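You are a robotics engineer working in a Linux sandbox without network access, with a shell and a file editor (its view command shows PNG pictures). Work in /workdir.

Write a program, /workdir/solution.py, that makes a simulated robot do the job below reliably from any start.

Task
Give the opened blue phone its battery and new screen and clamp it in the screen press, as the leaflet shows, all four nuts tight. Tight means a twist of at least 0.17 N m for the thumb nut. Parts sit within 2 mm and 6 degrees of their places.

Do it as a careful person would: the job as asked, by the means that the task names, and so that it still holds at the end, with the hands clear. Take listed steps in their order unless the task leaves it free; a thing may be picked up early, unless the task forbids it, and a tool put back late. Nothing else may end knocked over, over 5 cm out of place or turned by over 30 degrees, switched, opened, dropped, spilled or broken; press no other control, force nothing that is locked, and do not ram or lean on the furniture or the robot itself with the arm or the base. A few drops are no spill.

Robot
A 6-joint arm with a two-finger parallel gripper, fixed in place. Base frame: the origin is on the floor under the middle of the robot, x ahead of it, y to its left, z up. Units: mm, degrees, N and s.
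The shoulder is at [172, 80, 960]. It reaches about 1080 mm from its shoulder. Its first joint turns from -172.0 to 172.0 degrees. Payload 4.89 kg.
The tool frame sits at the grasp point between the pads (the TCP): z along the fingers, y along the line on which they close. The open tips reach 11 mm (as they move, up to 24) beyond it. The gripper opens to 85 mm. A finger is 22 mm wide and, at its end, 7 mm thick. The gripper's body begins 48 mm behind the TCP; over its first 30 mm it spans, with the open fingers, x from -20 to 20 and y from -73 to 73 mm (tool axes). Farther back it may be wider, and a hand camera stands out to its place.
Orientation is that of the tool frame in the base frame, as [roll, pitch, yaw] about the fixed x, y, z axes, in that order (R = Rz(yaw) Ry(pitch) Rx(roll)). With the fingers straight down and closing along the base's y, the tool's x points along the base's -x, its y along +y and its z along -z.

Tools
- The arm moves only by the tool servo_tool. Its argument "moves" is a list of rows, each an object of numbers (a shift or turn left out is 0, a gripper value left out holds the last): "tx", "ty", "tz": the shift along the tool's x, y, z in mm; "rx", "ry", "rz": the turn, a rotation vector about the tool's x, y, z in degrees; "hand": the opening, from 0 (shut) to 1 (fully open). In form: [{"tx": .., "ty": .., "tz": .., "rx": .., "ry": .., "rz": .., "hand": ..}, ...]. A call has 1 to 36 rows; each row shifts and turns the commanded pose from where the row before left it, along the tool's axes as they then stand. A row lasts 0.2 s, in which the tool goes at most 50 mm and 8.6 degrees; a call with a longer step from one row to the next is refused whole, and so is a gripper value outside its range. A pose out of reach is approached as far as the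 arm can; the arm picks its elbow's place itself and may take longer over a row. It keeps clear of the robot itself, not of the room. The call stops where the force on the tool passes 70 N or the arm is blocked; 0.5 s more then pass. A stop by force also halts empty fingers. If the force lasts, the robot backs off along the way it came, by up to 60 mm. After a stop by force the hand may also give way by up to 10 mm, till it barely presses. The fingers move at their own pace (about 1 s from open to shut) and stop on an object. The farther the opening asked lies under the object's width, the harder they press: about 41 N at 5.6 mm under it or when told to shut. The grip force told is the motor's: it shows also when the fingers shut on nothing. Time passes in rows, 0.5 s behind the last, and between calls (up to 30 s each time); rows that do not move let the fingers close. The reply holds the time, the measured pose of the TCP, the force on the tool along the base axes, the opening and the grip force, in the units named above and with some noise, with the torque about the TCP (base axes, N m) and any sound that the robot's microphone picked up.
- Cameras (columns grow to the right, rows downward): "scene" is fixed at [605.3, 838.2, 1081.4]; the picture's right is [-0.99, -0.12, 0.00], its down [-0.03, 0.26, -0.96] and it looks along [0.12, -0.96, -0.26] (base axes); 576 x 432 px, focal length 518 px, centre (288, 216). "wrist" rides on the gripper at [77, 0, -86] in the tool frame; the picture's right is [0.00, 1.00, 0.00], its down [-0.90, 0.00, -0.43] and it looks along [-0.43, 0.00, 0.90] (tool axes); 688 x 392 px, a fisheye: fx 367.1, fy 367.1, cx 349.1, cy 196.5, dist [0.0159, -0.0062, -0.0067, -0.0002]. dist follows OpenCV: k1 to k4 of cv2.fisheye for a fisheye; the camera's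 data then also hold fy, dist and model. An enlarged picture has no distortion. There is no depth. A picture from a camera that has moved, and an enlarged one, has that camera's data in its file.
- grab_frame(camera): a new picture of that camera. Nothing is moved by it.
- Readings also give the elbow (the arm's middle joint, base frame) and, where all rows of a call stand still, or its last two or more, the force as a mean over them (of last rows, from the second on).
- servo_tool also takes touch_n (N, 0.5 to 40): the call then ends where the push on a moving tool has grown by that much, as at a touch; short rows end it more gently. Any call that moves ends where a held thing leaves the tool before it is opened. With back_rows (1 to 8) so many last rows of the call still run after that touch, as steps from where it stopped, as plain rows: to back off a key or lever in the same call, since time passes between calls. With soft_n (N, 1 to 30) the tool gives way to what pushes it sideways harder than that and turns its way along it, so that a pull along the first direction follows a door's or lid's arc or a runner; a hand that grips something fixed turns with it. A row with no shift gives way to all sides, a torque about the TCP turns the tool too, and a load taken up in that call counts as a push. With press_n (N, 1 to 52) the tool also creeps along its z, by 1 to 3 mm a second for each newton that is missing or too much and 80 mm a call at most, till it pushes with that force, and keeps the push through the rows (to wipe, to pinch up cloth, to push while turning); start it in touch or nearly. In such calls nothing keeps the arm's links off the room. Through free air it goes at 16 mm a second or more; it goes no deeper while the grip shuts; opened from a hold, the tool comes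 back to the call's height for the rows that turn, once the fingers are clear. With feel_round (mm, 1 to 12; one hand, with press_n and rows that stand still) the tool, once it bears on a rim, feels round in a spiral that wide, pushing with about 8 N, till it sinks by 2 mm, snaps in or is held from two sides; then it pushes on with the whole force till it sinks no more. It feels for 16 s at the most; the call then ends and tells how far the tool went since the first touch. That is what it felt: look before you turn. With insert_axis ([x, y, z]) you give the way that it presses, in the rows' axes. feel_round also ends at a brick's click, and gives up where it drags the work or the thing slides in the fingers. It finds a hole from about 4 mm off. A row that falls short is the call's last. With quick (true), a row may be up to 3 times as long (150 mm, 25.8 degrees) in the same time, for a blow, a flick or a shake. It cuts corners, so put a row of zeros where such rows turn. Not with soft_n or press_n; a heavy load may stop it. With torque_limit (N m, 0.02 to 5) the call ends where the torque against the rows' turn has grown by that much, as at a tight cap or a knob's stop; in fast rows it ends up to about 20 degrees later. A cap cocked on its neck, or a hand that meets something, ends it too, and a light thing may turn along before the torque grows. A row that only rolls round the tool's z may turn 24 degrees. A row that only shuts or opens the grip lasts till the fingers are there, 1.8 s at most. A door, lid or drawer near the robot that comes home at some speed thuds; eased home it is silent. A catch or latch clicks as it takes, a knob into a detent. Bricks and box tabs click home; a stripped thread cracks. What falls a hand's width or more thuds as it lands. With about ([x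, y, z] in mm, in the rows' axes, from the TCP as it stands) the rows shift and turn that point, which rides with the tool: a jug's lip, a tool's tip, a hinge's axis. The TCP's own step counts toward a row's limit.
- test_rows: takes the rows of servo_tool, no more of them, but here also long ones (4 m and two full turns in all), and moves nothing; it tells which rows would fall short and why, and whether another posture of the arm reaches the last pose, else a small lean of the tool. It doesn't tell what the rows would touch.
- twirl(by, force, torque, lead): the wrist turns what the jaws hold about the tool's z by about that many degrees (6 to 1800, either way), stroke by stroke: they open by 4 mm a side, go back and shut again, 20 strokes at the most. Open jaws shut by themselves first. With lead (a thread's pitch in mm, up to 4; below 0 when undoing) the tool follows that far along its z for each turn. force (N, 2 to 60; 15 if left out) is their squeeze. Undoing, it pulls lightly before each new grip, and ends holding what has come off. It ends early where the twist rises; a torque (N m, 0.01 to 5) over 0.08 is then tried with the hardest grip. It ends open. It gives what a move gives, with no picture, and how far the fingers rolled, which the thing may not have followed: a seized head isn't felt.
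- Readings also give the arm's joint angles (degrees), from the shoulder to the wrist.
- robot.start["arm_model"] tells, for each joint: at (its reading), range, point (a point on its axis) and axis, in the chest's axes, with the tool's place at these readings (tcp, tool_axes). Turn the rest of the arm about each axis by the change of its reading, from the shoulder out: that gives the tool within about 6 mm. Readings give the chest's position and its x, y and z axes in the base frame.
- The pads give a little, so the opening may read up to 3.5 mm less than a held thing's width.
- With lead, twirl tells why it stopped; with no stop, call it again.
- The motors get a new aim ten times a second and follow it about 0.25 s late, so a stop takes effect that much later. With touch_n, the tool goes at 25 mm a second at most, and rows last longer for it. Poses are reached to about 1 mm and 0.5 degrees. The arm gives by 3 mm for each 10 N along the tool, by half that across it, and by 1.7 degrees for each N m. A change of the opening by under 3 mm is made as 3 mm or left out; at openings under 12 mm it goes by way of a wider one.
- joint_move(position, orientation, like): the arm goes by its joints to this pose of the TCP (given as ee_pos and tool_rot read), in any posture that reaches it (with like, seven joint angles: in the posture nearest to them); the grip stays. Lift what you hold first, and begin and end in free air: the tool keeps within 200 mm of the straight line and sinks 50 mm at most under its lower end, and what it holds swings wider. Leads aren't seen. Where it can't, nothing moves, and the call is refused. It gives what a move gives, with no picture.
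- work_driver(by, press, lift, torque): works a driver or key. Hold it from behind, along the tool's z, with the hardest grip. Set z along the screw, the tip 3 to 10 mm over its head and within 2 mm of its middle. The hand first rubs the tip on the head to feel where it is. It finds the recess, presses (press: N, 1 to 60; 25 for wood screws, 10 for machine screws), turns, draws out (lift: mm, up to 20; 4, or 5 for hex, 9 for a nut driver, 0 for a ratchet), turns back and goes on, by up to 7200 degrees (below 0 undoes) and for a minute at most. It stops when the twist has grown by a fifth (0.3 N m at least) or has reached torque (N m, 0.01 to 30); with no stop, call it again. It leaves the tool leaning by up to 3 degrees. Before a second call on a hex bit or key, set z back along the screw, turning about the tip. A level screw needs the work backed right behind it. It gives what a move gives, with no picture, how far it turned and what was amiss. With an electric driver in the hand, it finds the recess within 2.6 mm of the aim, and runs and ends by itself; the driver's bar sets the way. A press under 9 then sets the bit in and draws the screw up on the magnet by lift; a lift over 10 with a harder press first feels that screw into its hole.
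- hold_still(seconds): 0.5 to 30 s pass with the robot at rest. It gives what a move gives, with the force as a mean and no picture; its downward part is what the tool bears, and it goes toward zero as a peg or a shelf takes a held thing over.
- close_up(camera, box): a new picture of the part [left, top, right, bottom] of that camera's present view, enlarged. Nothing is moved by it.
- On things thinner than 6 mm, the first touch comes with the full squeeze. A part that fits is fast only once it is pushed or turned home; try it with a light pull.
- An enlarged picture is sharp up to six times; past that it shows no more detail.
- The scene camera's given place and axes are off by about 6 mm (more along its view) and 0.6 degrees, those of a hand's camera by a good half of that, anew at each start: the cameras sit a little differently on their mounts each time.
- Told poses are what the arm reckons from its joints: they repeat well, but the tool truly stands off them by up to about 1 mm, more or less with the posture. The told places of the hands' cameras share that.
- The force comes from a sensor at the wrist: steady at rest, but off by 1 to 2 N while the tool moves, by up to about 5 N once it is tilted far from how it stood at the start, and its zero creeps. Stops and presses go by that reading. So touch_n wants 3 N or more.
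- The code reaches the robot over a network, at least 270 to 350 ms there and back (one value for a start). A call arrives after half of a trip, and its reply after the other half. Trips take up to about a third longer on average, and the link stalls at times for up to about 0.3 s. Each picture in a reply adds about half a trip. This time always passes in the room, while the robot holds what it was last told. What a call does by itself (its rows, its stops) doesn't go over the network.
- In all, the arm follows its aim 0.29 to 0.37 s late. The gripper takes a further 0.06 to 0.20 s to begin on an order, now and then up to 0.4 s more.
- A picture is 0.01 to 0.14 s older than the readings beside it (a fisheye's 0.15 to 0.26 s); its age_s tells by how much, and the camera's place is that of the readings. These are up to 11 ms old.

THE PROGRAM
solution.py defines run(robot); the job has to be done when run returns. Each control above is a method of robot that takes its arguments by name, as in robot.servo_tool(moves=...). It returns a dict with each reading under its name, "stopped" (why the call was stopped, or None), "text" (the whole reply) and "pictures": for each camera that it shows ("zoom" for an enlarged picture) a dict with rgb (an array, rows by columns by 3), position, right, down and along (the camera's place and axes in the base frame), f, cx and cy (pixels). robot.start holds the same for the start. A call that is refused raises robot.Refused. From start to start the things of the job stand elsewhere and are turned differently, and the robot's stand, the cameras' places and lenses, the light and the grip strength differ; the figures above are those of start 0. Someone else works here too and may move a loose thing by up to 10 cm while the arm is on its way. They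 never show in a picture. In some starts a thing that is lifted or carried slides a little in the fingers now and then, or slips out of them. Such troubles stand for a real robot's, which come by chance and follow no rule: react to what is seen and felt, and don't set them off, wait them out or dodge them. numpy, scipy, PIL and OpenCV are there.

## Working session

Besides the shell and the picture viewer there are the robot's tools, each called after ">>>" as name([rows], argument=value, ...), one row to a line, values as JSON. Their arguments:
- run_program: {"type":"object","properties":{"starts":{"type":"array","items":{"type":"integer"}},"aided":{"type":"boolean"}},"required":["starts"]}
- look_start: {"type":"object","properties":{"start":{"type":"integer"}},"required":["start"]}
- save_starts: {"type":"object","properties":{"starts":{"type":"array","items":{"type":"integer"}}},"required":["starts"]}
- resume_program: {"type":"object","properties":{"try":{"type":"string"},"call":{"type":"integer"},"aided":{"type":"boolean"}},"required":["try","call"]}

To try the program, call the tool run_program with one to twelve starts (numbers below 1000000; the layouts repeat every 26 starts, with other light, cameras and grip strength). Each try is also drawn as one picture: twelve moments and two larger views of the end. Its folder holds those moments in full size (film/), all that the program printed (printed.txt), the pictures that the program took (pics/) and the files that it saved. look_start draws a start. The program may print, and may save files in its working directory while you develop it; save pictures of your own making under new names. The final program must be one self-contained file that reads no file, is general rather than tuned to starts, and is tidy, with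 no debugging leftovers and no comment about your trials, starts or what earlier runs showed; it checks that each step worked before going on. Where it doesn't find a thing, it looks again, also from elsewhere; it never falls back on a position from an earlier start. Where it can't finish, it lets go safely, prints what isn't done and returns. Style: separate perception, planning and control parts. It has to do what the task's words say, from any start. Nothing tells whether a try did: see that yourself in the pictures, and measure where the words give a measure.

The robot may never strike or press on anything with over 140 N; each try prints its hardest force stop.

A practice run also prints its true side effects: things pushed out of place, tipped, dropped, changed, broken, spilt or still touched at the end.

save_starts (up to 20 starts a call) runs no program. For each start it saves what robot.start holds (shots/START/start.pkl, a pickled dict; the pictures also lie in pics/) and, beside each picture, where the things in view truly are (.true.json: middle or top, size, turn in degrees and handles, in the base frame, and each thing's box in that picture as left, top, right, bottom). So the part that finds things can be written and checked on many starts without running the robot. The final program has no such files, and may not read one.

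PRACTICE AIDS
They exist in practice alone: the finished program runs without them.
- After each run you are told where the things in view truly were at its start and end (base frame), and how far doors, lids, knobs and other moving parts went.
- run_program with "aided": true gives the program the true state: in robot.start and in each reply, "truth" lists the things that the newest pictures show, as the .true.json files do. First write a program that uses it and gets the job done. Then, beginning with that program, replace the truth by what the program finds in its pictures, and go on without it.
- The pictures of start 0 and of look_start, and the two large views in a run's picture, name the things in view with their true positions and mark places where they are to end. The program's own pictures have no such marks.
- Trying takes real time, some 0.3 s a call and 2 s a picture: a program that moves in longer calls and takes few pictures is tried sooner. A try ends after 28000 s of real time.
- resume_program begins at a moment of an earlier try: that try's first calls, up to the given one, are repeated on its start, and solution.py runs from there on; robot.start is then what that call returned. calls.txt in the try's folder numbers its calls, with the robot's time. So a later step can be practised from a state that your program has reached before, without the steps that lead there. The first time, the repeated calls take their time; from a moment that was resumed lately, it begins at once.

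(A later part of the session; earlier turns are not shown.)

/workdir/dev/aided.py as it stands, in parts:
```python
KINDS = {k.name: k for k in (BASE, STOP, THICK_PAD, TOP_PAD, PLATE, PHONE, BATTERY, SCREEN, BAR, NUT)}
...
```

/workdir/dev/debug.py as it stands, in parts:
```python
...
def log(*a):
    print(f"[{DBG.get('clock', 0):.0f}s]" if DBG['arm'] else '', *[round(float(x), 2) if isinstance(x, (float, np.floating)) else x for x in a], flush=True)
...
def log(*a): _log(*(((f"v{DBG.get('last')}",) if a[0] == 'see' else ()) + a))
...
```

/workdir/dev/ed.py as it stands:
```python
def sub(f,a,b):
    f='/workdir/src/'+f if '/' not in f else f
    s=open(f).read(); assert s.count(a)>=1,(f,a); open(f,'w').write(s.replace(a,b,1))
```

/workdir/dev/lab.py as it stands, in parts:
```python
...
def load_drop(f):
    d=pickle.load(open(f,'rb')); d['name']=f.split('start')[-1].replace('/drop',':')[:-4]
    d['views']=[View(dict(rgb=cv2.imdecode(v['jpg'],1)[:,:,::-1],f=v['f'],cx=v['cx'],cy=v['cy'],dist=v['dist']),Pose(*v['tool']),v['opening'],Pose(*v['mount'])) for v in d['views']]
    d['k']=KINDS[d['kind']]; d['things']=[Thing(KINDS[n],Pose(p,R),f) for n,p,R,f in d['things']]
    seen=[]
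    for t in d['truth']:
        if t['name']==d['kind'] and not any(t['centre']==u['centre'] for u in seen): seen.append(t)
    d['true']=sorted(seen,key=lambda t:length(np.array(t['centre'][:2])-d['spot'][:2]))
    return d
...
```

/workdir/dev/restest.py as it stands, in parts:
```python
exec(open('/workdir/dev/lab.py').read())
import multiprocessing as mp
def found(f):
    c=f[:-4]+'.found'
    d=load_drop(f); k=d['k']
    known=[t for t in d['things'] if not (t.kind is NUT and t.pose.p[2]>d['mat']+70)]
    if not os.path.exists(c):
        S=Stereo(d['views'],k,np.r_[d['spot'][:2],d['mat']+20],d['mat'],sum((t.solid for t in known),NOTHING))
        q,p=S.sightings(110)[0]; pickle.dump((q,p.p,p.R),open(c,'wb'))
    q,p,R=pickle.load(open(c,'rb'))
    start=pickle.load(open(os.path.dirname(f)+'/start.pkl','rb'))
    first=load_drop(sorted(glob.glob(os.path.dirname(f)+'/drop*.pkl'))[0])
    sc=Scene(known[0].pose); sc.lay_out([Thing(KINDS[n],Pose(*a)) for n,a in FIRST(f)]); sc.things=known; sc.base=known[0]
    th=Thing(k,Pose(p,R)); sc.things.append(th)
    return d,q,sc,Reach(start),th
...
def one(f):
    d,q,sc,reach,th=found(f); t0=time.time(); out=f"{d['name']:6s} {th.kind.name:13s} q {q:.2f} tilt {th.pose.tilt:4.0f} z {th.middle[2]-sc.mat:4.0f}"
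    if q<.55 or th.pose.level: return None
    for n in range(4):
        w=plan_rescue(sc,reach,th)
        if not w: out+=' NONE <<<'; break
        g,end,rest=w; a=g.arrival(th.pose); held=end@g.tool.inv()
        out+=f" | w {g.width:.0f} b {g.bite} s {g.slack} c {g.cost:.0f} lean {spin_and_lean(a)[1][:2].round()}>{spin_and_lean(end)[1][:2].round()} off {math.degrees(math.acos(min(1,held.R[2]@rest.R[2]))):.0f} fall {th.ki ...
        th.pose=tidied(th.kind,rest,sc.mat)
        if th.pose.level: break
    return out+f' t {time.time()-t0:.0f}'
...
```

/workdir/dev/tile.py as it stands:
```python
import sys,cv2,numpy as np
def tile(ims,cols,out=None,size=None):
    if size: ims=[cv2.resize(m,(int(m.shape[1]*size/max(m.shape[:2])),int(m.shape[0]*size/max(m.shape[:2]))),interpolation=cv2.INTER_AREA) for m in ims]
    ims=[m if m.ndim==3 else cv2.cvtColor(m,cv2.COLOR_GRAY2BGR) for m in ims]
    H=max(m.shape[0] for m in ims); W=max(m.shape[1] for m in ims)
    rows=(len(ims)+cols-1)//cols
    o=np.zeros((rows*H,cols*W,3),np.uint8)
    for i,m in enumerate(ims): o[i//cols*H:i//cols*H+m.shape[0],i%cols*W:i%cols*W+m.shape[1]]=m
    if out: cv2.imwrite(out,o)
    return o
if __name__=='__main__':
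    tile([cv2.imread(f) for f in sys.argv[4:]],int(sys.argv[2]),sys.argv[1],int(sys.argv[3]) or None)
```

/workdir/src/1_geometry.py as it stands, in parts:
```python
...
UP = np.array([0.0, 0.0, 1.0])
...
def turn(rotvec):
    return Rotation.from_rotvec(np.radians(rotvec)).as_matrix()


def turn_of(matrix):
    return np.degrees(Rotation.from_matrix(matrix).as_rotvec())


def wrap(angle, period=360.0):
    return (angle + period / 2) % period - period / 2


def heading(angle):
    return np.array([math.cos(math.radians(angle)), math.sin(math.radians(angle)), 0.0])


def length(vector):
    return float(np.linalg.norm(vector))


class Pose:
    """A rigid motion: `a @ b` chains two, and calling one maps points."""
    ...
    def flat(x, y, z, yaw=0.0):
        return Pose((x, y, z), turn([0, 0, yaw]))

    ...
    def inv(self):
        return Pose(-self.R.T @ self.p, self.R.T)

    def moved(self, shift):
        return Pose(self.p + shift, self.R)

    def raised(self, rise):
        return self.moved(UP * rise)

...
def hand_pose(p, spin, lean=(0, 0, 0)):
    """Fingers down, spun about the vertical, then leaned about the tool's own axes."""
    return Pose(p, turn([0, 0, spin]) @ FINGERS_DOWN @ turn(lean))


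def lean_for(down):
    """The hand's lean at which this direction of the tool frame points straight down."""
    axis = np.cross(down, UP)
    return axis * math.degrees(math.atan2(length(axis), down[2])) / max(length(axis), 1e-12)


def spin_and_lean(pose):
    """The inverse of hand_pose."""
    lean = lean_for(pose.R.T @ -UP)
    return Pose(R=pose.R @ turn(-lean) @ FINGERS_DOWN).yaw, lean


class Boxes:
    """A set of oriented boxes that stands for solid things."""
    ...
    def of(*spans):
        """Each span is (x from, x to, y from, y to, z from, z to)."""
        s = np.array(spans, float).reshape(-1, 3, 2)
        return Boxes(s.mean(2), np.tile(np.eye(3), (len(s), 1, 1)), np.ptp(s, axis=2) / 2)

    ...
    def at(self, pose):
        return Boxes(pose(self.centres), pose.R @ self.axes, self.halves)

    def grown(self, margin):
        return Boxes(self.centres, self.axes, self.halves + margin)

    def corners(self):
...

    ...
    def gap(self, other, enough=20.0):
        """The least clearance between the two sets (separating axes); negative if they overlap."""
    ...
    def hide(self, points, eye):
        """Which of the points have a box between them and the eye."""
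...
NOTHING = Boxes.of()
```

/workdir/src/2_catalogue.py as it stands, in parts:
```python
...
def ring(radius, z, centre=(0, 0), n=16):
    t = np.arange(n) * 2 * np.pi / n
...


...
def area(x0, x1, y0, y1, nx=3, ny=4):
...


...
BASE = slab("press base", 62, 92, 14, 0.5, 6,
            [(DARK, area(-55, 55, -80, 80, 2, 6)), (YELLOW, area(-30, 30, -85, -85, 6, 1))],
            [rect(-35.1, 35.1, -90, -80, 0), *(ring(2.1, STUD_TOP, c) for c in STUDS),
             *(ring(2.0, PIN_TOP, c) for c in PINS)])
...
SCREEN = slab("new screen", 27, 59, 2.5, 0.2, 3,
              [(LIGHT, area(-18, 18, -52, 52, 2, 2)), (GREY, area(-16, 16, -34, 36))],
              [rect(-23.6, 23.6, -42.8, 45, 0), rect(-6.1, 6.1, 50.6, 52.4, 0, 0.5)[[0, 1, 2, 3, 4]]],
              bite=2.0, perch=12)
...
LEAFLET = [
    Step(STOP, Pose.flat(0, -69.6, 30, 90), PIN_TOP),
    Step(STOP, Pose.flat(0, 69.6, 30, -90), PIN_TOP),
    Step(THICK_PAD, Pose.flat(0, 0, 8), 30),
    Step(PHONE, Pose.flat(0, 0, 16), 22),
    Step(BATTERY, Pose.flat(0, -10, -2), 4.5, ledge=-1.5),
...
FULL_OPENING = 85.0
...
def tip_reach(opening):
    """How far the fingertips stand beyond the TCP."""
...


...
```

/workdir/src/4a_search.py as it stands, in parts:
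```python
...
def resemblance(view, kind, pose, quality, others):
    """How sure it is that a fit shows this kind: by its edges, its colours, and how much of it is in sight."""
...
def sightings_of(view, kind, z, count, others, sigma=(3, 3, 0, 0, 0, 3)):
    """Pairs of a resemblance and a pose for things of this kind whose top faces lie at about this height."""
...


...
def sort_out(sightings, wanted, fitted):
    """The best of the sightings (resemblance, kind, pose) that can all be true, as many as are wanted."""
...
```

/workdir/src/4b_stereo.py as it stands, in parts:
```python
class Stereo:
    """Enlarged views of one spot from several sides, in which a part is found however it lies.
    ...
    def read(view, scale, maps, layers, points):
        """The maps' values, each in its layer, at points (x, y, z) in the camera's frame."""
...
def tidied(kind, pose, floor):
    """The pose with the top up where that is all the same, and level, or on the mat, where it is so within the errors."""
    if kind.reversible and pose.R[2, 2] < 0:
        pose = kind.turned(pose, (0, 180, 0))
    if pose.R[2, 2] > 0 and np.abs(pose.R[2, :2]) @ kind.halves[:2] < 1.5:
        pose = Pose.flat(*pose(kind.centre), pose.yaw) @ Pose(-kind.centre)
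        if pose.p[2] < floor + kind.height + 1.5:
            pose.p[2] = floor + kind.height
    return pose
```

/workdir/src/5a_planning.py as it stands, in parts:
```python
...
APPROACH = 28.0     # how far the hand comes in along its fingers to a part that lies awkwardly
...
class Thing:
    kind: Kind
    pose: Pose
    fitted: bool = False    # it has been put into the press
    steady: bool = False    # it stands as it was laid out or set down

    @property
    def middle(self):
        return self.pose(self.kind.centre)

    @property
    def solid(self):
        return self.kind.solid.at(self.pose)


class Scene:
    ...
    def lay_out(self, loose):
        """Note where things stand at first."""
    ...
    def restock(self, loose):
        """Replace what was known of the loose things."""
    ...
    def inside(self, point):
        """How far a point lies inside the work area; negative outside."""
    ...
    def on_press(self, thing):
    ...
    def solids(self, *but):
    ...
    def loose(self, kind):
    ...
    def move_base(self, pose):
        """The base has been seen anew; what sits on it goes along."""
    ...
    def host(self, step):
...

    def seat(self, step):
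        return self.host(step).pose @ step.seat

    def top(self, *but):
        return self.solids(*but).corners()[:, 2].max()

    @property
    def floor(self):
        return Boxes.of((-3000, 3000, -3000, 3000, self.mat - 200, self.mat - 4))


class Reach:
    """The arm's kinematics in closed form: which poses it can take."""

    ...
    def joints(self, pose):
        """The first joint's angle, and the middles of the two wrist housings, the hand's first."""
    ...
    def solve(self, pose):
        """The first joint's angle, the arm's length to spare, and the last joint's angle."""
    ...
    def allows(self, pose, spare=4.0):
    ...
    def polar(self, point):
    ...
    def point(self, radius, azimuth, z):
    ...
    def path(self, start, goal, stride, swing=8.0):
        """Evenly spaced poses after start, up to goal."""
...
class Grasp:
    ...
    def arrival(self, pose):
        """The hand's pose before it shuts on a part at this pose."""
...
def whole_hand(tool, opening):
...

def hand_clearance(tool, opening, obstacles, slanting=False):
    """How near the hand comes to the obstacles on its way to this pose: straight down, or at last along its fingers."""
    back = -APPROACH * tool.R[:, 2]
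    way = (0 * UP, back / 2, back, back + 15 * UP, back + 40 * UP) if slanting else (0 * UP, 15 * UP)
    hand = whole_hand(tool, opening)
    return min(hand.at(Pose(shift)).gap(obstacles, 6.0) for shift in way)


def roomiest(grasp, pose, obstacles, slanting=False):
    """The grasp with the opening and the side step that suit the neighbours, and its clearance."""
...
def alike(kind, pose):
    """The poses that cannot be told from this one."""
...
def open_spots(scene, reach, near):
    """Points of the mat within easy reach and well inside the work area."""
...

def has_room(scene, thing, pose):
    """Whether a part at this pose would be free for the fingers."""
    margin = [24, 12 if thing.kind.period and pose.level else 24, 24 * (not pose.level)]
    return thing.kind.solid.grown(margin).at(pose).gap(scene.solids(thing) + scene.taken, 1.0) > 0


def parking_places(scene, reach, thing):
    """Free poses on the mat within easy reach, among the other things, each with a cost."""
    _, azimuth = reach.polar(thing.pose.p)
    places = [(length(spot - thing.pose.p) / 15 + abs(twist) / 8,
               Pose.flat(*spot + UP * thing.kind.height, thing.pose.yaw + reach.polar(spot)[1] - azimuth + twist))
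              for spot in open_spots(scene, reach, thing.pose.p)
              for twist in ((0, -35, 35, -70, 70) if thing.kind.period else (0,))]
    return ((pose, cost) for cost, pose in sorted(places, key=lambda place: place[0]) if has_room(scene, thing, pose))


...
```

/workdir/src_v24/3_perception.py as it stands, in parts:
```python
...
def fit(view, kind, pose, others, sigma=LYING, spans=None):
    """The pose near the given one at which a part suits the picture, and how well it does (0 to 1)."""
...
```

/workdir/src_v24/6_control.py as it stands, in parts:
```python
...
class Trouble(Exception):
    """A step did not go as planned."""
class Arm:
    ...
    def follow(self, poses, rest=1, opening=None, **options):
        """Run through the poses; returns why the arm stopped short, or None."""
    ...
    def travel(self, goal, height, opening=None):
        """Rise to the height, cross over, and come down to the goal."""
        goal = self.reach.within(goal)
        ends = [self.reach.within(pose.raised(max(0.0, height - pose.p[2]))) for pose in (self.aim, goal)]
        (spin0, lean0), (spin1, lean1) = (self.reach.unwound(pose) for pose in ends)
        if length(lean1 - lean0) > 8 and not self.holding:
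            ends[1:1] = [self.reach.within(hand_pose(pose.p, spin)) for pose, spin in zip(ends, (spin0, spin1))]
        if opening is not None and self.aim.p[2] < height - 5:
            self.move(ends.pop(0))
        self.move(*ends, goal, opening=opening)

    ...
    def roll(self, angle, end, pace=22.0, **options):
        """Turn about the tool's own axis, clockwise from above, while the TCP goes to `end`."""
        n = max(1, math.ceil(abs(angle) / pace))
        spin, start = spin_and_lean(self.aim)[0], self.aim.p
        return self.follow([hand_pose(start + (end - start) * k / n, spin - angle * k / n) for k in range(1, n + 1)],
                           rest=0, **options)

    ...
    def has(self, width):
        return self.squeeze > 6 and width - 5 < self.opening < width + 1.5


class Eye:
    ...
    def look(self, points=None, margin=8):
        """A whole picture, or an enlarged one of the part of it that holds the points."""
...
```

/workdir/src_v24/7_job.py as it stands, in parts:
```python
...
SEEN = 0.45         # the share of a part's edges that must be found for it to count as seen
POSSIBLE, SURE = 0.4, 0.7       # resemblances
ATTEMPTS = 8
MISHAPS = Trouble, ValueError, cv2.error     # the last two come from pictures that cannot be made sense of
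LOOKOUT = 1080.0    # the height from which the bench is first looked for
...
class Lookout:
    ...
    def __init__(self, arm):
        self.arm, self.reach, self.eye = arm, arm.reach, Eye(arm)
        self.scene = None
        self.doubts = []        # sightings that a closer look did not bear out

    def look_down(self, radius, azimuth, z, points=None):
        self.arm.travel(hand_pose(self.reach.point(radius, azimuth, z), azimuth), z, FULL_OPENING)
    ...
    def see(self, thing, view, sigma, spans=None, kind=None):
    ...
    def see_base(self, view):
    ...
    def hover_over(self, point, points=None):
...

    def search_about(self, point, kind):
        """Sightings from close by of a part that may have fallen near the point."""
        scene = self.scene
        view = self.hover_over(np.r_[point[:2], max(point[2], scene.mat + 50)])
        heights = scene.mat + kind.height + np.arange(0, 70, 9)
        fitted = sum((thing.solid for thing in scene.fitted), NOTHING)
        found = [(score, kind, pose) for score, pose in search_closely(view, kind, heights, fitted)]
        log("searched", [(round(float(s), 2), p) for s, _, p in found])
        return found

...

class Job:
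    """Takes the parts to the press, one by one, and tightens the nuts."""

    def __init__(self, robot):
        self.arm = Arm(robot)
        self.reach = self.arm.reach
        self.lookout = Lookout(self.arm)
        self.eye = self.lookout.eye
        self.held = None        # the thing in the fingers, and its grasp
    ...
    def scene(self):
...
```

```bash
cd /workdir && python - <<'EOF'
import sys; sys.path.insert(0,'dev')
from ed import sub
# ---- stereo
sub('4b_stereo.py','''    if pose.R[2, 2] > 0 and np.abs(pose.R[2, :2]) @ kind.halves[:2] < 1.5:
        pose = Pose.flat(*pose(kind.centre), pose.yaw) @ Pose(-kind.centre)
        if pose.p[2] < floor + kind.height + 1.5:
            pose.p[2] = floor + kind.height
    return pose''','''    if pose.R[2, 2] > 0 and np.abs(pose.R[2, :2]) @ kind.halves[:2] < 1.5:
        pose = Pose.flat(*pose(kind.centre), pose.yaw) @ Pose(-kind.centre)
    above = kind.solid.at(pose).bottom - floor
    return pose.raised(-above) if above < 1.5 else pose''')
# ---- scene
sub('5a_planning.py','''    pose: Pose
    fitted: bool = False    # it has been put into the press
''','''    pose: Pose
    fitted: bool = False    # it has been put into the press
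    score: float = 1.0      # how sure its sighting was
''')
sub('5a_planning.py','''    def seat(self, step):
        return self.host(step).pose @ step.seat
''','''    def seat(self, step):
        return self.host(step).pose @ step.seat

    def nearest_seat(self, step, pose):
        """The seat, turned the way that is most like the pose."""
        return min(alike(step.kind, self.seat(step)), key=lambda seat: abs(wrap(seat.yaw - pose.yaw)))

    def sits(self, step, pose):
        """Whether a part at this pose is in its seat, as far as the camera can tell."""
        off = self.nearest_seat(step, pose).inv() @ pose
        highest_corner = abs(off.p[2]) + np.abs(off.R[2, :2]) @ step.kind.halves[:2]
        return length(off.p[:2]) < 1.8 and highest_corner < 2.4 and off.tilt < 6 and (abs(off.yaw) < 3 or not step.kind.period)
''')
sub('5a_planning.py','''    _, azimuth = reach.polar(thing.pose.p)
    half = np.abs(thing.kind.solid.corners()).max(0)
''','''    _, azimuth = reach.polar(thing.pose.p)
    if scene.on_press(thing) or reach.solve(hand_pose(thing.pose.p + UP * 40, 0))[1] > 20:
        return None
    half = np.abs(thing.kind.solid.corners()).max(0)
''')
EOF
cat > src/5b_rescue.py <<'EOF'


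# ---- parts that have fallen --------------------------------------------------------------

FACES = np.r_[np.eye(3), -np.eye(3)]
WRIST_HEIGHT = 135.0    # how high the middles of the wrist housings stay over the mat


def closing_lines(kind):
    """The ways in which the pads can lie against a part: its axes, one of them, and its half sizes along them."""
    if kind.period:
        return [(np.eye(3), axis, kind.halves) for axis in range(3) if kind.halves[axis] < 36]
    rim = np.array([kind.width / 2, 2, -kind.centre[2]])
    return [(turn([0, 0, angle]), 0, rim) for angle in range(0, 180, 10)]


def awkward_grasps(kind, pose):
    """The ways to take a part that lies anyhow, each with the axes of the part that it goes by."""
    up = pose.R[2]
    for axes, axis, halves in closing_lines(kind):
        slope = math.degrees(math.asin(np.clip(abs(axes[:, axis] @ up), 0, 1)))
        if slope > 46:
            continue
        face = np.array(list(itertools.product(*(np.linspace(-h, h, 2 + int(2 * h)) if k != axis else [0]
                                                 for k, h in enumerate(halves))))) @ axes.T
        width, patch = 2 * halves[axis], 4 * np.prod(halves) / halves[axis] / len(face)
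        for side, lean in itertools.product((1, -1), range(-40, 57, 8)):
            y = side * axes[:, axis]
            x = np.cross(up, y) / length(np.cross(up, y))
            R = np.column_stack([x, y, np.cross(x, y)]) @ turn([0, lean, 0])
            across, _, deep = (face @ R).T
            for offset in (0, -4, 4, -8, 8, -16, 16, -28, 28, -40, 40, -50, 50):
                under = deep[np.abs(across - offset) < 9]
                for bite in (16, 10, 7.5, 5.5, 4, 2.8, 2) if abs(offset) < across.max() - 3 else ():
                    hold = patch * (under < under.min() + bite).sum()
                    cost = (abs(lean) + slope + abs(offset)) / 4 + 60 / bite + 300 / (hold + 10) + 30 * (width < 9)
                    tcp = kind.centre + R @ [offset, 0, under.min() + bite - tip_reach(width)]
                    yield Grasp(Pose(tcp, R), width, bite, cost), axes


def releases(kind, grasp, axes):
    """For each face on which the part could be let down: the cost, the hand's lean, and the part's up direction."""
    for up, limits in itertools.product(FACES @ axes.T, ((45, 59), (36, 45))):
        turns_left = 1 - up[2] if kind.thin or not kind.reversible else 1 - abs(up[2])
        lean = np.clip(lean_for(-up @ grasp.tool.R), [-limits[0], -38, 0], [*limits, 0])
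        reached = grasp.tool.R @ hand_pose(UP, 0, lean).R[2]
        ratios = np.abs(reached @ axes) / kind.halves
        stands = np.abs(up @ axes) @ kind.halves < 16 and reached @ up > 0
        risk = np.sort(ratios)[1] / max(np.abs(up @ axes) @ ratios, 1e-6)     # from 1 on it tips to another face
        if stands and risk < (0.85 if kind.period else 0.65) and length(lean) < 60:
            yield 100 * turns_left + 70 * risk ** 2 + length(lean) / 4, lean, up


def letting_down(kind, grasp, lean, up):
    """Over a point of the mat: the hand's pose for letting go, the part's pose afterwards, and how far it falls."""
    hand = hand_pose((0, 0, 0), 0, lean)
    part = hand @ grasp.tool.inv()
    rest = Pose(R=turn(lean_for(part.R @ up)) @ part.R)
    lowest = kind.solid.at(part).bottom
    floor = min(lowest, whole_hand(hand, grasp.width + 8).bottom - 1)
    return (hand.moved(-part(kind.centre) * [1, 1, 0] - UP * floor),
            rest.moved(-rest(kind.centre) * [1, 1, 0] - UP * kind.solid.at(rest).bottom), lowest - floor)


def arm_fits(scene, reach, tool):
    """Whether the arm reaches a leaning pose with its wrist high enough, and not out over the neighbouring benches."""
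    _, centre, forearm = reach.joints(tool)
    beyond = -cv2.pointPolygonTest(scene.airspace(reach), (float(centre[0]), float(centre[1])), True)
    return (min(centre[2], forearm[2]) > scene.mat + WRIST_HEIGHT and beyond < max(30.0, -scene.inside(tool.p))
            and reach.allows(tool, 6.0) and reach.allows(backed(tool).raised(30)))


def repetition(scene, tool):
    """The cost of reaching for a part in a way that has failed before."""
    return sum(60 * math.exp(-(length(off.p) / 15) ** 2 - (length(turn_of(off.R)) / 20) ** 2)
               for off in (tool.inv() @ earlier for earlier in scene.tried))


def plan_release(scene, reach, thing, hand, rest, opening, spots):
    """The first of the spots with room for letting the part down: the hand's pose there and the part's; or None."""
    obstacles = scene.solids(thing)
    for spot in spots:
        outward = heading(reach.polar(spot)[1])
        places = [Pose.flat(*spot, spin) for spin in range(0, 360, 30)]
        # A part that is left on its side is best taken next by a hand that leans towards the robot.
        for place in sorted(places, key=lambda at: abs(reach.solve(at @ hand)[2]) + 300 * (at @ rest).R[:, 2] @ outward):
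            if (arm_fits(scene, reach, place @ hand) and has_room(scene, thing, place @ rest)
                    and hand_clearance(place @ hand, opening, obstacles, True) > 4):
                return place @ hand, place @ rest
    return None


def rescue_options(scene, reach, thing):
    """The best few ways (cost, grasp, hand's pose for letting go, part's pose at rest) to take and turn a part."""
    kind, obstacles = thing.kind, scene.solids(thing)
    options, outcomes = [], {}
    for grasp, axes in awkward_grasps(kind, thing.pose):
        tool = thing.pose @ grasp.tool
        if whole_hand(tool, grasp.width).bottom > scene.mat + 0.3 and arm_fits(scene, reach, tool):
            if (key := grasp.tool.R.tobytes()) not in outcomes:
                outcomes[key] = list(releases(kind, grasp, axes))
            options += [(grasp.cost + repetition(scene, tool) + cost, grasp, *release) for cost, *release in outcomes[key]]
    best, rooms = [], {}
    for cost, grasp, lean, up in sorted(options, key=lambda option: option[0]):
        if len(best) == 20 and cost > best[-1][0]:
            break
        if id(grasp) not in rooms:
            rooms[id(grasp)] = roomiest(grasp, thing.pose, obstacles, True)
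        grasp, room = rooms[id(grasp)]
        if room > -0.5 and hand_clearance(grasp.arrival(thing.pose), grasp.opening, thing.solid, True) > 0.5:
            hand, rest, fall = letting_down(kind, grasp, lean, up)
            pinches_more = whole_hand(thing.pose @ grasp.tool, max(0.0, grasp.width - 4)).gap(obstacles) < 0.3
            cost += 8 * max(0.0, 2.5 - room) ** 2 + 50 * pinches_more + fall ** 2 / 4
            if fall < 9 and hand.p[2] - reach.hand * hand.R[2, 2] > WRIST_HEIGHT:
                best = sorted(best + [(cost, grasp, hand, rest)], key=lambda option: option[0])[:20]
    return best


def plan_rescue(scene, reach, thing):
    """How to bring a part that leans, has toppled or is hemmed in to open mat, as upright as the hand can turn it.

    Returns the grasp, the hand's pose for letting go, and the pose in which the part should come to rest; or None.
    """
    probe, occupied = Boxes.of((-1, 1, -1, 1, 0, 1)), scene.solids(thing) + scene.taken
    rooms = [(probe.at(Pose(spot)).gap(occupied, 70.0), spot) for spot in open_spots(scene, reach, thing.middle)[::2]]
    spots = [spot for room, spot in sorted(rooms, key=lambda option: length(option[1] - thing.middle) / 5 - option[0]
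                                           - min(60.0, scene.inside(option[1]))) if room > 30]
    for _, grasp, hand, rest in rescue_options(scene, reach, thing):
        if release := plan_release(scene, reach, thing, hand, rest, grasp.width + 8, spots[:60]):
            return grasp, *release
    return None


def shoving_start(scene, reach, thing, point, angle, travel):
    """The lowest pose from which the shut fingertips can push the part at this point, and that far; or None."""
    way, others = heading(angle), scene.solids(thing)
    spin = min(angle - 90, angle + 90, key=lambda option: abs(reach.solve(hand_pose(point, option))[2]))
    for tips in np.arange(scene.mat + 0.8, thing.solid.corners()[:, 2].max() - 1, 1.5):
        start = hand_pose((*point[:2], tips + tip_reach(0)), spin)
        while (gap := hand_clearance(start, 0, thing.solid)) < 2:
            start = start.moved(-way * (2.2 - gap))
        if (all(hand_clearance(start.moved(way * d), 0, others) > 0.5 for d in range(0, travel + 1, 10))
                and hand_clearance(start.moved(way * 8), 0, thing.solid) < -1
                and reach.allows(start.raised(25)) and reach.allows(start.moved(way * travel), 6.0)):
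            return start
    return None


def plan_shoving(scene, reach, thing):
    """A path for the shut fingertips that pushes a part off what it leans on or away from its neighbours; or None."""
    others = scene.solids(thing)
    outward = (thing.pose(thing.kind.edges[::3, :3]) - thing.middle) * [1, 1, 0]
    surround = [*thing.middle[:2], scene.mat + 1] + outward * (1 + 10 / (np.linalg.norm(outward, axis=1)[:, None] + 1))
    least = min(0.0, thing.solid.gap(others)) - 1
    options = []
    for angle in range(0, 360, 15):
        for travel in range(10, 71, 10):
            shift = heading(angle) * travel
            if thing.solid.at(Pose(shift)).gap(others) < least:
                break
            crowding = others.hide(surround + shift, thing.middle + 1e4 * UP).mean()
            outside = max(0.0, 30 - scene.inside(thing.middle + shift))
            options.append((150 * crowding + abs(travel - 40) / 4 + outside, angle, travel))
    best = []
    for cost, angle, travel in sorted(options)[:40]:
        across = heading(angle + 90)
        for share in (0, -0.5, 0.5):
            aside = share * (outward @ across).max()
            if start := shoving_start(scene, reach, thing, thing.middle + across * aside, angle, travel):
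                best.append((cost + abs(aside) / 2 + repetition(scene, start), start, heading(angle) * travel))
    if not best:
        return None
    _, start, shift = min(best, key=lambda option: option[0])
    return [start, start.moved(shift)], thing.pose.moved(shift)
EOF
python - <<'EOF'
import sys; sys.path.insert(0,'/workdir/dev')
from ed import sub
sub('5a_planning.py','''    @property
    def fitted(self):''','''    def airspace(self, reach):
        """The outline round the work area and the robot."""
        return cv2.convexHull(np.vstack([self.outline, np.float32([[reach.origin[:2]]])]))

    @property
    def fitted(self):''')
sub('5a_planning.py','''def hand_clearance(tool,''','''def backed(tool):
    return tool.moved(-APPROACH * tool.R[:, 2])


def hand_clearance(tool,''')
sub('5a_planning.py','''    back = -APPROACH * tool.R[:, 2]
''','''    back = backed(tool).p - tool.p
''')
sub('/workdir/dev/restest.py','''    th=Thing(k,Pose(p,R));''','''    th=Thing(k,tidied(k,Pose(p,R),d['mat']));''')
sub('/workdir/dev/restest.py','''        if not w: out+=' NONE <<<'; break''','''        if not w:
            w=plan_shoving(sc,reach,th)
            out+=f' SHOVE {(w[0][1].p-w[0][0].p).round()} tips {w[0][0].p[2]-tip_reach(0)-sc.mat:.1f}' if w else ' NONE <<<'; break''')
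sub('/workdir/dev/restest.py','''sc.things=known; sc.base=known[0]''','''sc.things=known; sc.base=known[0]''')
sub('/workdir/dev/lab.py','''Thing(KINDS[n],Pose(p,R),f)''','''Thing(KINDS[n],Pose(p,R),f)''')
EOF
export OMP_NUM_THREADS=1 && time python dev/restest.py 2>&1 | cut -c1-250
```

```text
0:01   clamp bar     q 0.95 tilt   17 z   21 | w 16 b 10 s 8 c 13 lean [  5. -16.]>[ 0. -0.] off 0 fall 0 -> 0 t 1
0:03   press plate   q 0.81 tilt    7 z   11 | w 58 b 10 s 8 c 9 lean [-5.  0.]>[ 0. -4.] off 0 fall 1 -> 0 t 0
0:06   top pad       q 0.88 tilt   45 z   60 | w 58 b 10 s 8 c 20 lean [-41.   0.]>[  0. -19.] off 0 fall 1 -> 0 t 3
0:09   new screen    q 1.00 tilt    5 z    7 | w 54 b 4 s 4 c 21 lean [ 0. -0.]>[0. 5.] off 0 fall 1 -> 0 t 1
1:04   opened phone  q 0.89 tilt   14 z   12 SHOVE [-60.   0.   0.] tips 9.8 t 5
1:05   press plate   q 0.97 tilt    9 z   15 | w 58 b 10 s 8 c 11 lean [-2. -8.]>[0. 1.] off 0 fall 1 -> 0 t 1
1:06   new screen    q 0.91 tilt   20 z   11 SHOVE [43. 25.  0.] tips 9.8 t 2
1:07   top pad       q 0.90 tilt    7 z   13 | w 58 b 10 s 8 c 9 lean [-4. -0.]>[0. 6.] off 0 fall 1 -> 0 t 0
1:08   flat battery  q 0.87 tilt    9 z   20 | w 66 b 7.5 s 8 c 14 lean [ 1. -8.]>[0. 1.] off 0 fall 2 -> 0 t 1
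1:11   end stop      q 0.60 tilt   79 z   18 | w 70 b 16 s 8 c 16 lean [-13. -32.]>[ 0. 45.] off 2 fall 0 -> 0 t 1
1:12   end stop      q 0.83 tilt   89 z   17 | w 30 b 16 s 8 c 5 lean [-1. -0.]>[0. 0.] off 0 fall 0 -> 90 | w 70 b 16 s 8 c 13 lean [ -0. -32.]>[ 0. 58.] off 0 fall 0 -> 0 t 1
1:13   thumb nut     q 0.63 tilt  179 z    5 | w 24 b 5.5 s 8 c 27 lean [  1. -24.]>[-0. 59.] off 7 fall 0 -> 90 | w 24 b 10 s 8 c 22 lean [ 0. 40.]>[  0. -38.] off 12 fall 2 -> 0 t 2
10:02  clamp bar     q 0.89 tilt   19 z   23 | w 16 b 10 s 6 c 16 lean [  7. -16.]>[0. 2.] off 0 fall 0 -> 0 t 1
10:03  top pad       q 0.82 tilt   11 z   17 | w 58 b 10 s 8 c 20 lean [10. -0.]>[ 0. -6.] off 0 fall 1 -> 0 t 2
10:04  thumb nut     q 0.68 tilt  176 z    6 | w 24 b 5.5 s 8 c 27 lean [  0. -24.]>[-0. 59.] off 3 fall 0 -> 90 | w 24 b 10 s 8 c 20 lean [ 0. 32.]>[  0. -38.] off 20 fall 1 -> 0 t 1
10:06  press plate   q 0.71 tilt   12 z   12 | w 58 b 7.5 s 8 c 17 lean [-12.  -0.]>[ 0. -1.] off 0 fall 0 -> 0 t 1
11:02  end stop      q 0.75 tilt  118 z   14 | w 70 b 16 s 8 c 9 lean [ -0. -16.]>[ 0. 12.] off 0 fall 0 -> 90 | w 70 b 16 s 8 c 13 lean [  0. -32.]>[ 0. 58.] off 0 fall 0 -> 0 t 1
11:03  clamp bar     q 0.77 tilt   89 z    8 | w 10 b 16 s 8 c 16 lean [-1. 40.]>[-45.   0.] off 45 fall -0 -> 0 t 0
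11:04  clamp bar     q 0.95 tilt    4 z   21 | w 16 b 10 s 8 c 8 lean [-0.  0.]>[ 0. -3.] off 0 fall 0 -> 0 t 1
11:08  flat battery  q 0.80 tilt   28 z   10 | w 66 b 7.5 s 8 c 17 lean [ -0. -16.]>[ 0. 12.] off 0 fall 2 -> 0 t 1
11:12  opened phone  q 0.96 tilt   45 z   37 | w 58 b 10 s 6 c 20 lean [-42.   0.]>[ 0. 19.] off 0 fall 1 -> 0 t 1
11:13  press plate   q 0.89 tilt   11 z   11 | w 58 b 5.5 s 8 c 29 lean [11.  0.]>[ 0. -1.] off 0 fall 0 -> 0 t 2
2:02   top pad       q 0.82 tilt   53 z   31 | w 8 b 16 s 8 c 54 lean [-39. -27.]>[-36.   0.] off 54 fall 0 -> 0 t 2
2:04   thumb nut     q 0.60 tilt  177 z   19 | w 24 b 4 s 6 c 34 lean [  2. -24.]>[ 0. 59.] off 9 fall 0 -> 90 | w 24 b 10 s 8 c 16 lean [ -0. -16.]>[ 0. 59.] off 15 fall 3 -> 0 t 7
2:06   thumb nut     q 0.74 tilt  179 z    5 | w 24 b 5.5 s 8 c 27 lean [  0. -24.]>[-0. 59.] off 6 fall 0 -> 90 | w 24 b 10 s 8 c 20 lean [ -0. -32.]>[ 0. 45.] off 13 fall 2 -> 0 t 1
3:03   thumb nut     q 0.78 tilt   90 z   59 | w 24 b 7.5 s 8 c 21 lean [  5. -24.]>[ 0. 45.] off 21 fall 1 -> 0 t 1
4:00   thick pad     q 0.99 tilt   17 z   16 | w 58 b 10 s 8 c 22 lean [16.  0.]>[0. 4.] off 0 fall 1 -> 0 t 1
4:02   top pad       q 0.82 tilt   18 z   18 | w 58 b 10 s 8 c 17 lean [-18.   0.]>[0. 2.] off 0 fall 1 -> 0 t 1
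4:03   clamp bar     q 1.01 tilt   10 z   15 | w 16 b 10 s 8 c 11 lean [3. 8.]>[ 0. -2.] off 0 fall 0 -> 0 t 1
4:04   thumb nut     q 0.81 tilt  179 z    5 | w 24 b 5.5 s 8 c 27 lean [ -0. -24.]>[ 0. 59.] off 6 fall 0 -> 90 | w 24 b 10 s 8 c 20 lean [-0. 32.]>[  0. -38.] off 20 fall 1 -> 0 t 1
4:05   clamp bar     q 0.93 tilt   11 z   16 | w 16 b 10 s 8 c 10 lean [-2.  8.]>[ 0. -3.] off 0 fall 0 -> 0 t 1
4:06   thumb nut     q 0.82 tilt  180 z    5 | w 24 b 5.5 s 8 c 27 lean [  0. -24.]>[-0. 59.] off 7 fall 0 -> 90 | w 24 b 10 s 8 c 20 lean [ 0. 32.]>[  0. -38.] off 20 fall 1 -> 0 t 1
4:07   flat battery  q 0.89 tilt   18 z   26 | w 66 b 7.5 s 8 c 18 lean [-16.  -8.]>[ 0. -0.] off 0 fall 2 -> 0 t 1
4:10   new screen    q 1.03 tilt    5 z    5 | w 54 b 2 s 6 c 38 lean [5. 0.]>[0. 1.] off 0 fall 0 -> 0 t 0
5:00   new screen    q 0.65 tilt   62 z   25 | w 2 b 16 s 6 c 49 lean [-28.  -0.]>[-36.   0.] off 54 fall 0 -> 0 t 2
5:02   thick pad     q 0.91 tilt   50 z   53 | w 58 b 10 s 8 c 25 lean [ 29. -37.]>[0. 3.] off 0 fall 1 -> 0 t 1
5:05   thumb nut     q 0.67 tilt   93 z   11 | w 24 b 4 s 4 c 28 lean [13.  8.]>[ 0. 59.] off 42 fall 0 -> 0 t 2
5:06   press plate   q 0.92 tilt   29 z   18 | w 58 b 2.8 s 8 c 33 lean [29. -0.]>[0. 0.] off 0 fall 0 -> 0 t 0
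5:08   flat battery  q 0.59 tilt  179 z    5 | w 36 b 5.5 s 8 c 32 lean [  1. -40.]>[ 0. 59.] off 80 fall -0 -> 0 t 0
6:00   opened phone  q 0.89 tilt    4 z   17 | w 58 b 7.5 s 8 c 12 lean [ 3. -0.]>[ 0. -3.] off 0 fall 0 -> 0 t 1
6:01   new screen    q 1.04 tilt   20 z   15 | w 54 b 2 s 6 c 57 lean [19.  0.]>[0. 5.] off 0 fall 0 -> 0 t 3
6:03   end stop      q 0.84 tilt   90 z   29 | w 70 b 16 s 8 c 14 lean [ -4. -24.]>[ 0. 59.] off 7 fall 2 -> 0 t 1
6:04   press plate   q 0.97 tilt   13 z   16 | w 58 b 10 s 8 c 11 lean [-12.   0.]>[0. 6.] off 0 fall 1 -> 0 t 0
6:05   thumb nut     q 0.80 tilt   90 z   11 | w 24 b 10 s 8 c 20 lean [-1. 32.]>[  0. -38.] off 20 fall 1 -> 0 t 0
6:07   thumb nut     q 0.82 tilt  180 z    5 | w 24 b 5.5 s 8 c 27 lean [ -0. -24.]>[ 0. 59.] off 7 fall 0 -> 90 | w 24 b 10 s 8 c 20 lean [-0. 32.]>[  0. -38.] off 20 fall 2 -> 0 t 1
6:09   end stop      q 0.93 tilt  180 z   29 | w 70 b 16 s 8 c 9 lean [  0. -16.]>[ 0. 59.] off 15 fall 0 -> 90 | w 70 b 16 s 8 c 13 lean [  0. -32.]>[ 0. 58.] off 0 fall 0 -> 0 t 1
7:01   clamp bar     q 0.96 tilt   30 z   31 | w 16 b 10 s 6 c 16 lean [14. 16.]>[  0. -11.] off 0 fall 1 -> 0 t 1
7:03   clamp bar     q 0.98 tilt   30 z   31 | w 16 b 10 s 6 c 18 lean [15. 24.]>[ 0. -3.] off 0 fall 0 -> 0 t 1
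8:02   thumb nut     q 0.68 tilt   97 z   13 | w 24 b 10 s 8 c 12 lean [1. 0.]>[ 0. 59.] off 38 fall 3 -> 0 t 0
9:03   clamp bar     q 0.69 tilt   89 z    8 | w 10 b 16 s 8 c 16 lean [  1. -40.]>[45.  0.] off 45 fall 0 -> 0 t 0
9:04   clamp bar     q 0.93 tilt   14 z   17 | w 16 b 10 s 8 c 12 lean [-10.   8.]>[ 0. -2.] off 0 fall 0 -> 0 t 0
real	0m32.674s
user	1m3.714s
sys	0m0.685s
```

```bash
cd /workdir && python - <<'EOF'
s=open('src/7_job.py').read()
a=s.index('class Job:')
head=s[:s.index('    def search_about')]
head=head.replace('''POSSIBLE, SURE = 0.4, 0.7       # resemblances
ATTEMPTS = 8
''','''POSSIBLE, LIKELY, SURE = 0.4, 0.65, 0.7     # resemblances
ATTEMPTS = 20       # for each step
''').replace('''        self.doubts = []        # sightings that a closer look did not bear out
''','''        self.doubts = []        # sightings that a closer look did not bear out
        self.twists = itertools.cycle((0, 20, -20, 10, -10))      # so that a second look differs from the first
''')
lookout='''    def see_press(self):
        self.see_base(self.hover_over(self.scene.base.pose.p, self.scene.base.solid.corners()))

    def views_of(self, point, radius, spins):
        """Enlarged views from several sides of a point's surroundings, the hand staying over the work area."""
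        scene, spot = self.scene, np.r_[point[:2], max(self.scene.mat + 160, self.scene.top() + 35)]
        while scene.inside(spot) < -30:
            spot[:2] += 0.05 * (scene.base.pose.p - spot)[:2]
        azimuth = self.reach.polar(spot)[1] + next(self.twists)
        for spin in spins:
            self.arm.travel(hand_pose(spot, azimuth + spin), spot[2], FULL_OPENING)
            yield self.eye.look(ring(radius, 0)[:, :3] + point)

    def locate(self, kind, point, radius, thing=None):
        """Sightings, the surest first, of a part that lies anyhow near the point; more views are taken in doubt."""
        scene, views = self.scene, []
        point = np.r_[point[:2], scene.mat + 20]
        others = scene.solids(thing, *(other for other in scene.things if other.score <= SURE))
        for spins, trust in (((110, 0, -110), 0.12), ((-135, -55, 55), 0.2)):
            views += self.views_of(point, min(135, radius + length(kind.halves) + 10), spins)
            sightings = Stereo(views, kind, point, scene.mat, others).sightings(radius, thing and thing.pose)
            log("located", kind.name, point, radius, [(round(float(s), 2), p, round(p.tilt)) for s, p in sightings[:2]])
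            if not LIKELY - 0.1 < sightings[0][0] + trust <= SURE:
                break
        return [(score + trust, kind, pose) for score, pose in sightings]

    def confirm(self, thing):
        """Look from close by whether a part still stands as it did, and measure its place."""
        kind = thing.kind
        view = self.hover_over(thing.pose.p, thing.solid.grown(14).corners())
        others = sum((other.solid for other in self.scene.fitted), NOTHING)
        pose, quality = self.see(thing, view, (3, 3, 0.3, 0, 0, 3), (10, 10, 0, 0, 0, 8))
        if kind is SCREEN:
            turned = fit(view, kind, pose @ Pose.flat(0, 0, 0, 180), others)
            pose, quality = max((pose, quality), turned, key=lambda option: option[1])
        free, free_quality = fit(view, kind, pose, others, (3, 3, 5, 6, 6, 3))
        log("free", pose.inv() @ free, free_quality, resemblance(view, kind, pose, quality, others))
        if quality >= 0.8 * kind.clarity and abs(free.p[2] - pose.p[2]) < 2.7 and free_quality < quality + 0.12:
            thing.pose = pose
            return True
        return False

    def inspect(self, thing):
        """Measure how a loose part lies; from several sides, unless it stands as it was laid out."""
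        if thing.steady and self.confirm(thing):
            return
        siblings = [other for other in self.scene.things if other is not thing and other.score > SURE]
        for radius in (110,) if thing.steady else (35, 110):
            found = sort_out(self.locate(thing.kind, thing.middle, radius, thing), {thing.kind: 1}, siblings)
            if found and found[0][0] > SURE:
                thing.steady = False
                thing.score, _, thing.pose = found[0]
                return
        self.doubts.append((thing.kind, thing.middle))
        self.scene.things.remove(thing)
        raise Trouble(f"the {thing.kind.name} is not where it was")

    def survey(self, wide=False):
        """Sightings from high above of the parts that have yet to go in, as far as they stand upright on the mat."""
        scene = self.scene
        radius, azimuth = self.reach.polar(scene.base.pose.p)
        far = float(np.clip(radius - 80, 660, 740))
        places = ([(far, 36), (far + 50, 8), (far + 50, -12), (far, -40), (480, -25), (480, 20)] if wide else
                  [(far, 18), (far, -2), (far, -22), (590, -15), (590, 15)])
        views = [self.look_down(radius, azimuth + swing, scene.mat + 320) for radius, swing in places]
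        score, base = max((s for view in views for s in sightings_of(view, BASE, scene.base.pose.p[2], 1, NOTHING)),
                          key=lambda sighting: sighting[0], default=(0, None))
        if score > 0.6 and length(base.p - scene.base.pose.p) > 6:
            scene.move_base(base)
        fitted = sum((thing.solid for thing in scene.fitted), NOTHING)
        return [(score, kind, pose) for view in views for kind, count in scene.wanted().items()
                for score, pose in sightings_of(view, kind, scene.mat + kind.perch + kind.height, count + 2, fitted)]

    def find_parts(self):
        """Find the parts as they are laid out, and look from more places while some are in doubt."""
        scene, sightings = self.scene, []
        for wide in (False, True):
            sightings += self.survey(wide)
            found = sort_out(sightings, scene.wanted(), scene.fitted)
            log("stock", [(k.name, round(float(s), 2), p.p.round()) for s, k, p in found])
            if sum(score > SURE for score, _, _ in found) == len(LEAFLET):
                break
        scene.lay_out([Thing(kind, pose, score=score, steady=True) for score, kind, pose in found if score > 0.5])

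    def searches(self, kind, last_seen):
        """Lists of sightings from ever more places."""
        yield self.survey()
        yield self.locate(kind, last_seen, 110)
        for thing in self.scene.loose(kind):
            if thing.score <= SURE and length((thing.middle - last_seen)[:2]) > 90:
                yield self.locate(kind, thing.middle, 110)
        yield self.survey(wide=True)
        for point in search_grid(self.scene, last_seen):
            yield self.locate(kind, point, 110)

    def take_stock(self, kind, last_seen):
        """Find the loose parts anew, and keep looking from elsewhere while one of this kind is missing."""
        scene, wanted = self.scene, self.scene.wanted()
        sightings = [(LIKELY, thing.kind, thing.pose) for thing in scene.things if not thing.fitted]
        for search in self.searches(kind, last_seen):
            for score, k, pose in search:
                score -= 0.15 * sum(k is doubted and length(pose(k.centre) - p) < 15 for doubted, p in self.doubts)
                if score > POSSIBLE and scene.inside(pose.p) > -130:
                    sightings.append((score, k, pose))
            scene.restock([Thing(k, pose, score=score) for score, k, pose in sort_out(sightings, wanted, scene.fitted)])
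            log("stock", [(t.kind.name, round(float(t.score), 2), t.pose.p.round()) for t in scene.things if not t.fitted])
            if sum(thing.score > SURE for thing in scene.loose(kind)) == wanted[kind]:
                return

    def is_seated(self, thing, step):
        """Look whether a part that has just been let go sits in its place."""
        scene = self.scene
        view = self.eye.look(scene.base.solid.corners())
        self.see_base(view)
        thing.pose = scene.nearest_seat(step, thing.pose)
        pose, quality = self.see(thing, view, (1, 1, 1.5, 1, 1, 1))
        log("placed", thing.kind.name, thing.pose.inv() @ pose, quality)
        seated = quality >= 0.75 * thing.kind.clarity and scene.sits(step, pose)
        thing.pose = self.see(thing, view, (1, 1, 0, 0, 0, 1))[0] if seated else pose
        return seated


'''
open('src/7a_lookout.py','w').write((head+lookout).rstrip('\n')+'\n')
open('src/7b_job.py','w').write('\n\n'+s[a:])
import os; os.remove('src/7_job.py')
EOF
python - <<'EOF'
import sys; sys.path.insert(0,'/workdir/dev')
from ed import sub
sub('5a_planning.py','''def has_room(''','''def search_grid(scene, near):
    """Points from which the whole work area is searched, the nearest first."""
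    (x, y), size, angle = cv2.minAreaRect(scene.outline)
    steps = (np.linspace(-side / 2, side / 2, math.ceil(side / 160) + 1) for side in size)
    points = Pose.flat(x, y, scene.mat, angle)([(*xy, 0) for xy in itertools.product(*steps)])
    return sorted((point for point in points if scene.inside(point) > -70), key=lambda point: length(point - near))


def has_room(''')
# ---- control
sub('6_control.py','''        if length(lean1 - lean0) > 8 and not self.holding:''','''        if length(lean1 - lean0) > 8 or length(lean0) > 20 and abs(spin1 - spin0) > 90:''')
sub('6_control.py','''        return self.follow([hand_pose(start + (end - start) * k / n, spin - angle * k / n) for k in range(1, n + 1)],
                           rest=0, **options)''','''        square = length(spin_and_lean(self.aim)[1]) < 0.01
        return self.follow([hand_pose(start + (end - start) * k / n, spin - angle * k / n) for k in range(square, n + 1)],
                           rest=0, **options)''')
sub('6_control.py','''        return self.squeeze > 6 and width - 5 < self.opening < width + 1.5''','''        return self.squeeze > 6 and max(width - 5, 0.4 * width) < self.opening < width + 1.5''')
EOF
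grep -n "spin_down\|def roll" -A1 src/6_control.py | head; sed -n '/def roll/,/def jaws/p' src/6_control.py; grep -B12 -A3 "refused" runs/024_start47/log.txt | cut -c1-200
```

```text
90:    def roll(self, angle, end, pace=22.0, **options):
91-        """Turn about the tool's own axis, clockwise from above, while the TCP goes to `end`."""
    def roll(self, angle, end, pace=22.0, **options):
        """Turn about the tool's own axis, clockwise from above, while the TCP goes to `end`."""
        n = max(1, math.ceil(abs(angle) / pace))
        spin, start = spin_and_lean(self.aim)[0], self.aim.p
        square = length(spin_and_lean(self.aim)[1]) < 0.01
        return self.follow([hand_pose(start + (end - start) * k / n, spin - angle * k / n) for k in range(square, n + 1)],
                           rest=0, **options)

    def jaws(self, opening):
[687s] caught <0.11 0.41 -2.35 r -0.0 -0.2 yaw 0.27> [-2.   0.5  7.5]
[690s] down <0.14 0.27 -2.35 r -0.1 -0.2 yaw 0.27> [0.4 1.9 5.1]
[692s] v77 see thumb nut <761.04 -211.87 837.48 r -0.0 -0.1 yaw 29.04> 0.57 <-0.02 -0.31 -0.01 r 0.1 0.0 yaw 0.00>
[692s] v77 see thumb nut <761.00 -211.99 837.49 r -0.1 -0.1 yaw 29.04> 0.57 <-0.12 -0.40 0.00 r 0.0 0.0 yaw 0.00>
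[692s] v77 see thumb nut <761.53 -212.51 836.35 r 6.1 1.5 yaw 29.04> 0.82 <0.09 -1.11 -1.14 r 6.4 0.0 yaw 0.00>
[692s] v77 see press base <792.42 -256.71 756.14 r -0.0 -0.0 yaw -90.68> 0.72 <-0.09 0.23 -0.01 r 0.0 0.0 yaw 0.05>
[694s] v78 see thumb nut <760.51 -211.98 827.74 r -0.1 -0.1 yaw 29.04> 0.81 <0.06 -0.06 -0.01 r -0.0 0.0 yaw -0.00>
[694s] v78 see press base <792.03 -257.06 756.15 r -0.0 -0.0 yaw -90.79> 0.64 <0.36 -0.39 0.01 r 0.0 0.0 yaw -0.11>
[698s]   ! stopped in row 4: the force on the tool changed by as much as was asked; the commanded pose now lies on the row's line, as far along as the tool got
[698s] caught <-0.30 0.18 -3.49 r 0.1 -0.1 yaw 0.20> [ 0.4 -0.9 -1. ]
[703s]   ! stopped in row 2: the force on the tool changed by as much as was asked; the commanded pose now lies on the row's line, as far along as the tool got
[703s] down <0.33 0.35 -0.95 r -0.1 -0.1 yaw -0.30> [ 0.9  1.1 -0.1]
[703s] TROUBLE Trouble('a move was refused: row 1 steps farther than a row can; nothing moved')
[724s] stock [('thumb nut', 0.85, array([ 946., -361.,  757.])), ('thumb nut', 0.72, array([ 832., -581.,  757.])), ('thumb nut', 0.56, array([ 807., -174.,  757.]))]
[733s] searched [(0.9, <953.57 -362.38 750.48 r 0.6 -0.0 yaw 0.07>), (0.85, <760.83 -210.24 818.33 r 0.0 0.0 yaw 0.00>), (0.81, <761.58 -208.97 816.47 r 1.2 -1.4 yaw -0.02>), (0.77, <944.88 -361.42 75
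[733s] stock [('thumb nut', 0.9, array([ 954., -362.,  750.])), ('thumb nut', 0.85, array([ 761., -210.,  818.])), ('thumb nut', 0.72, array([ 832., -581.,  757.]))]
```

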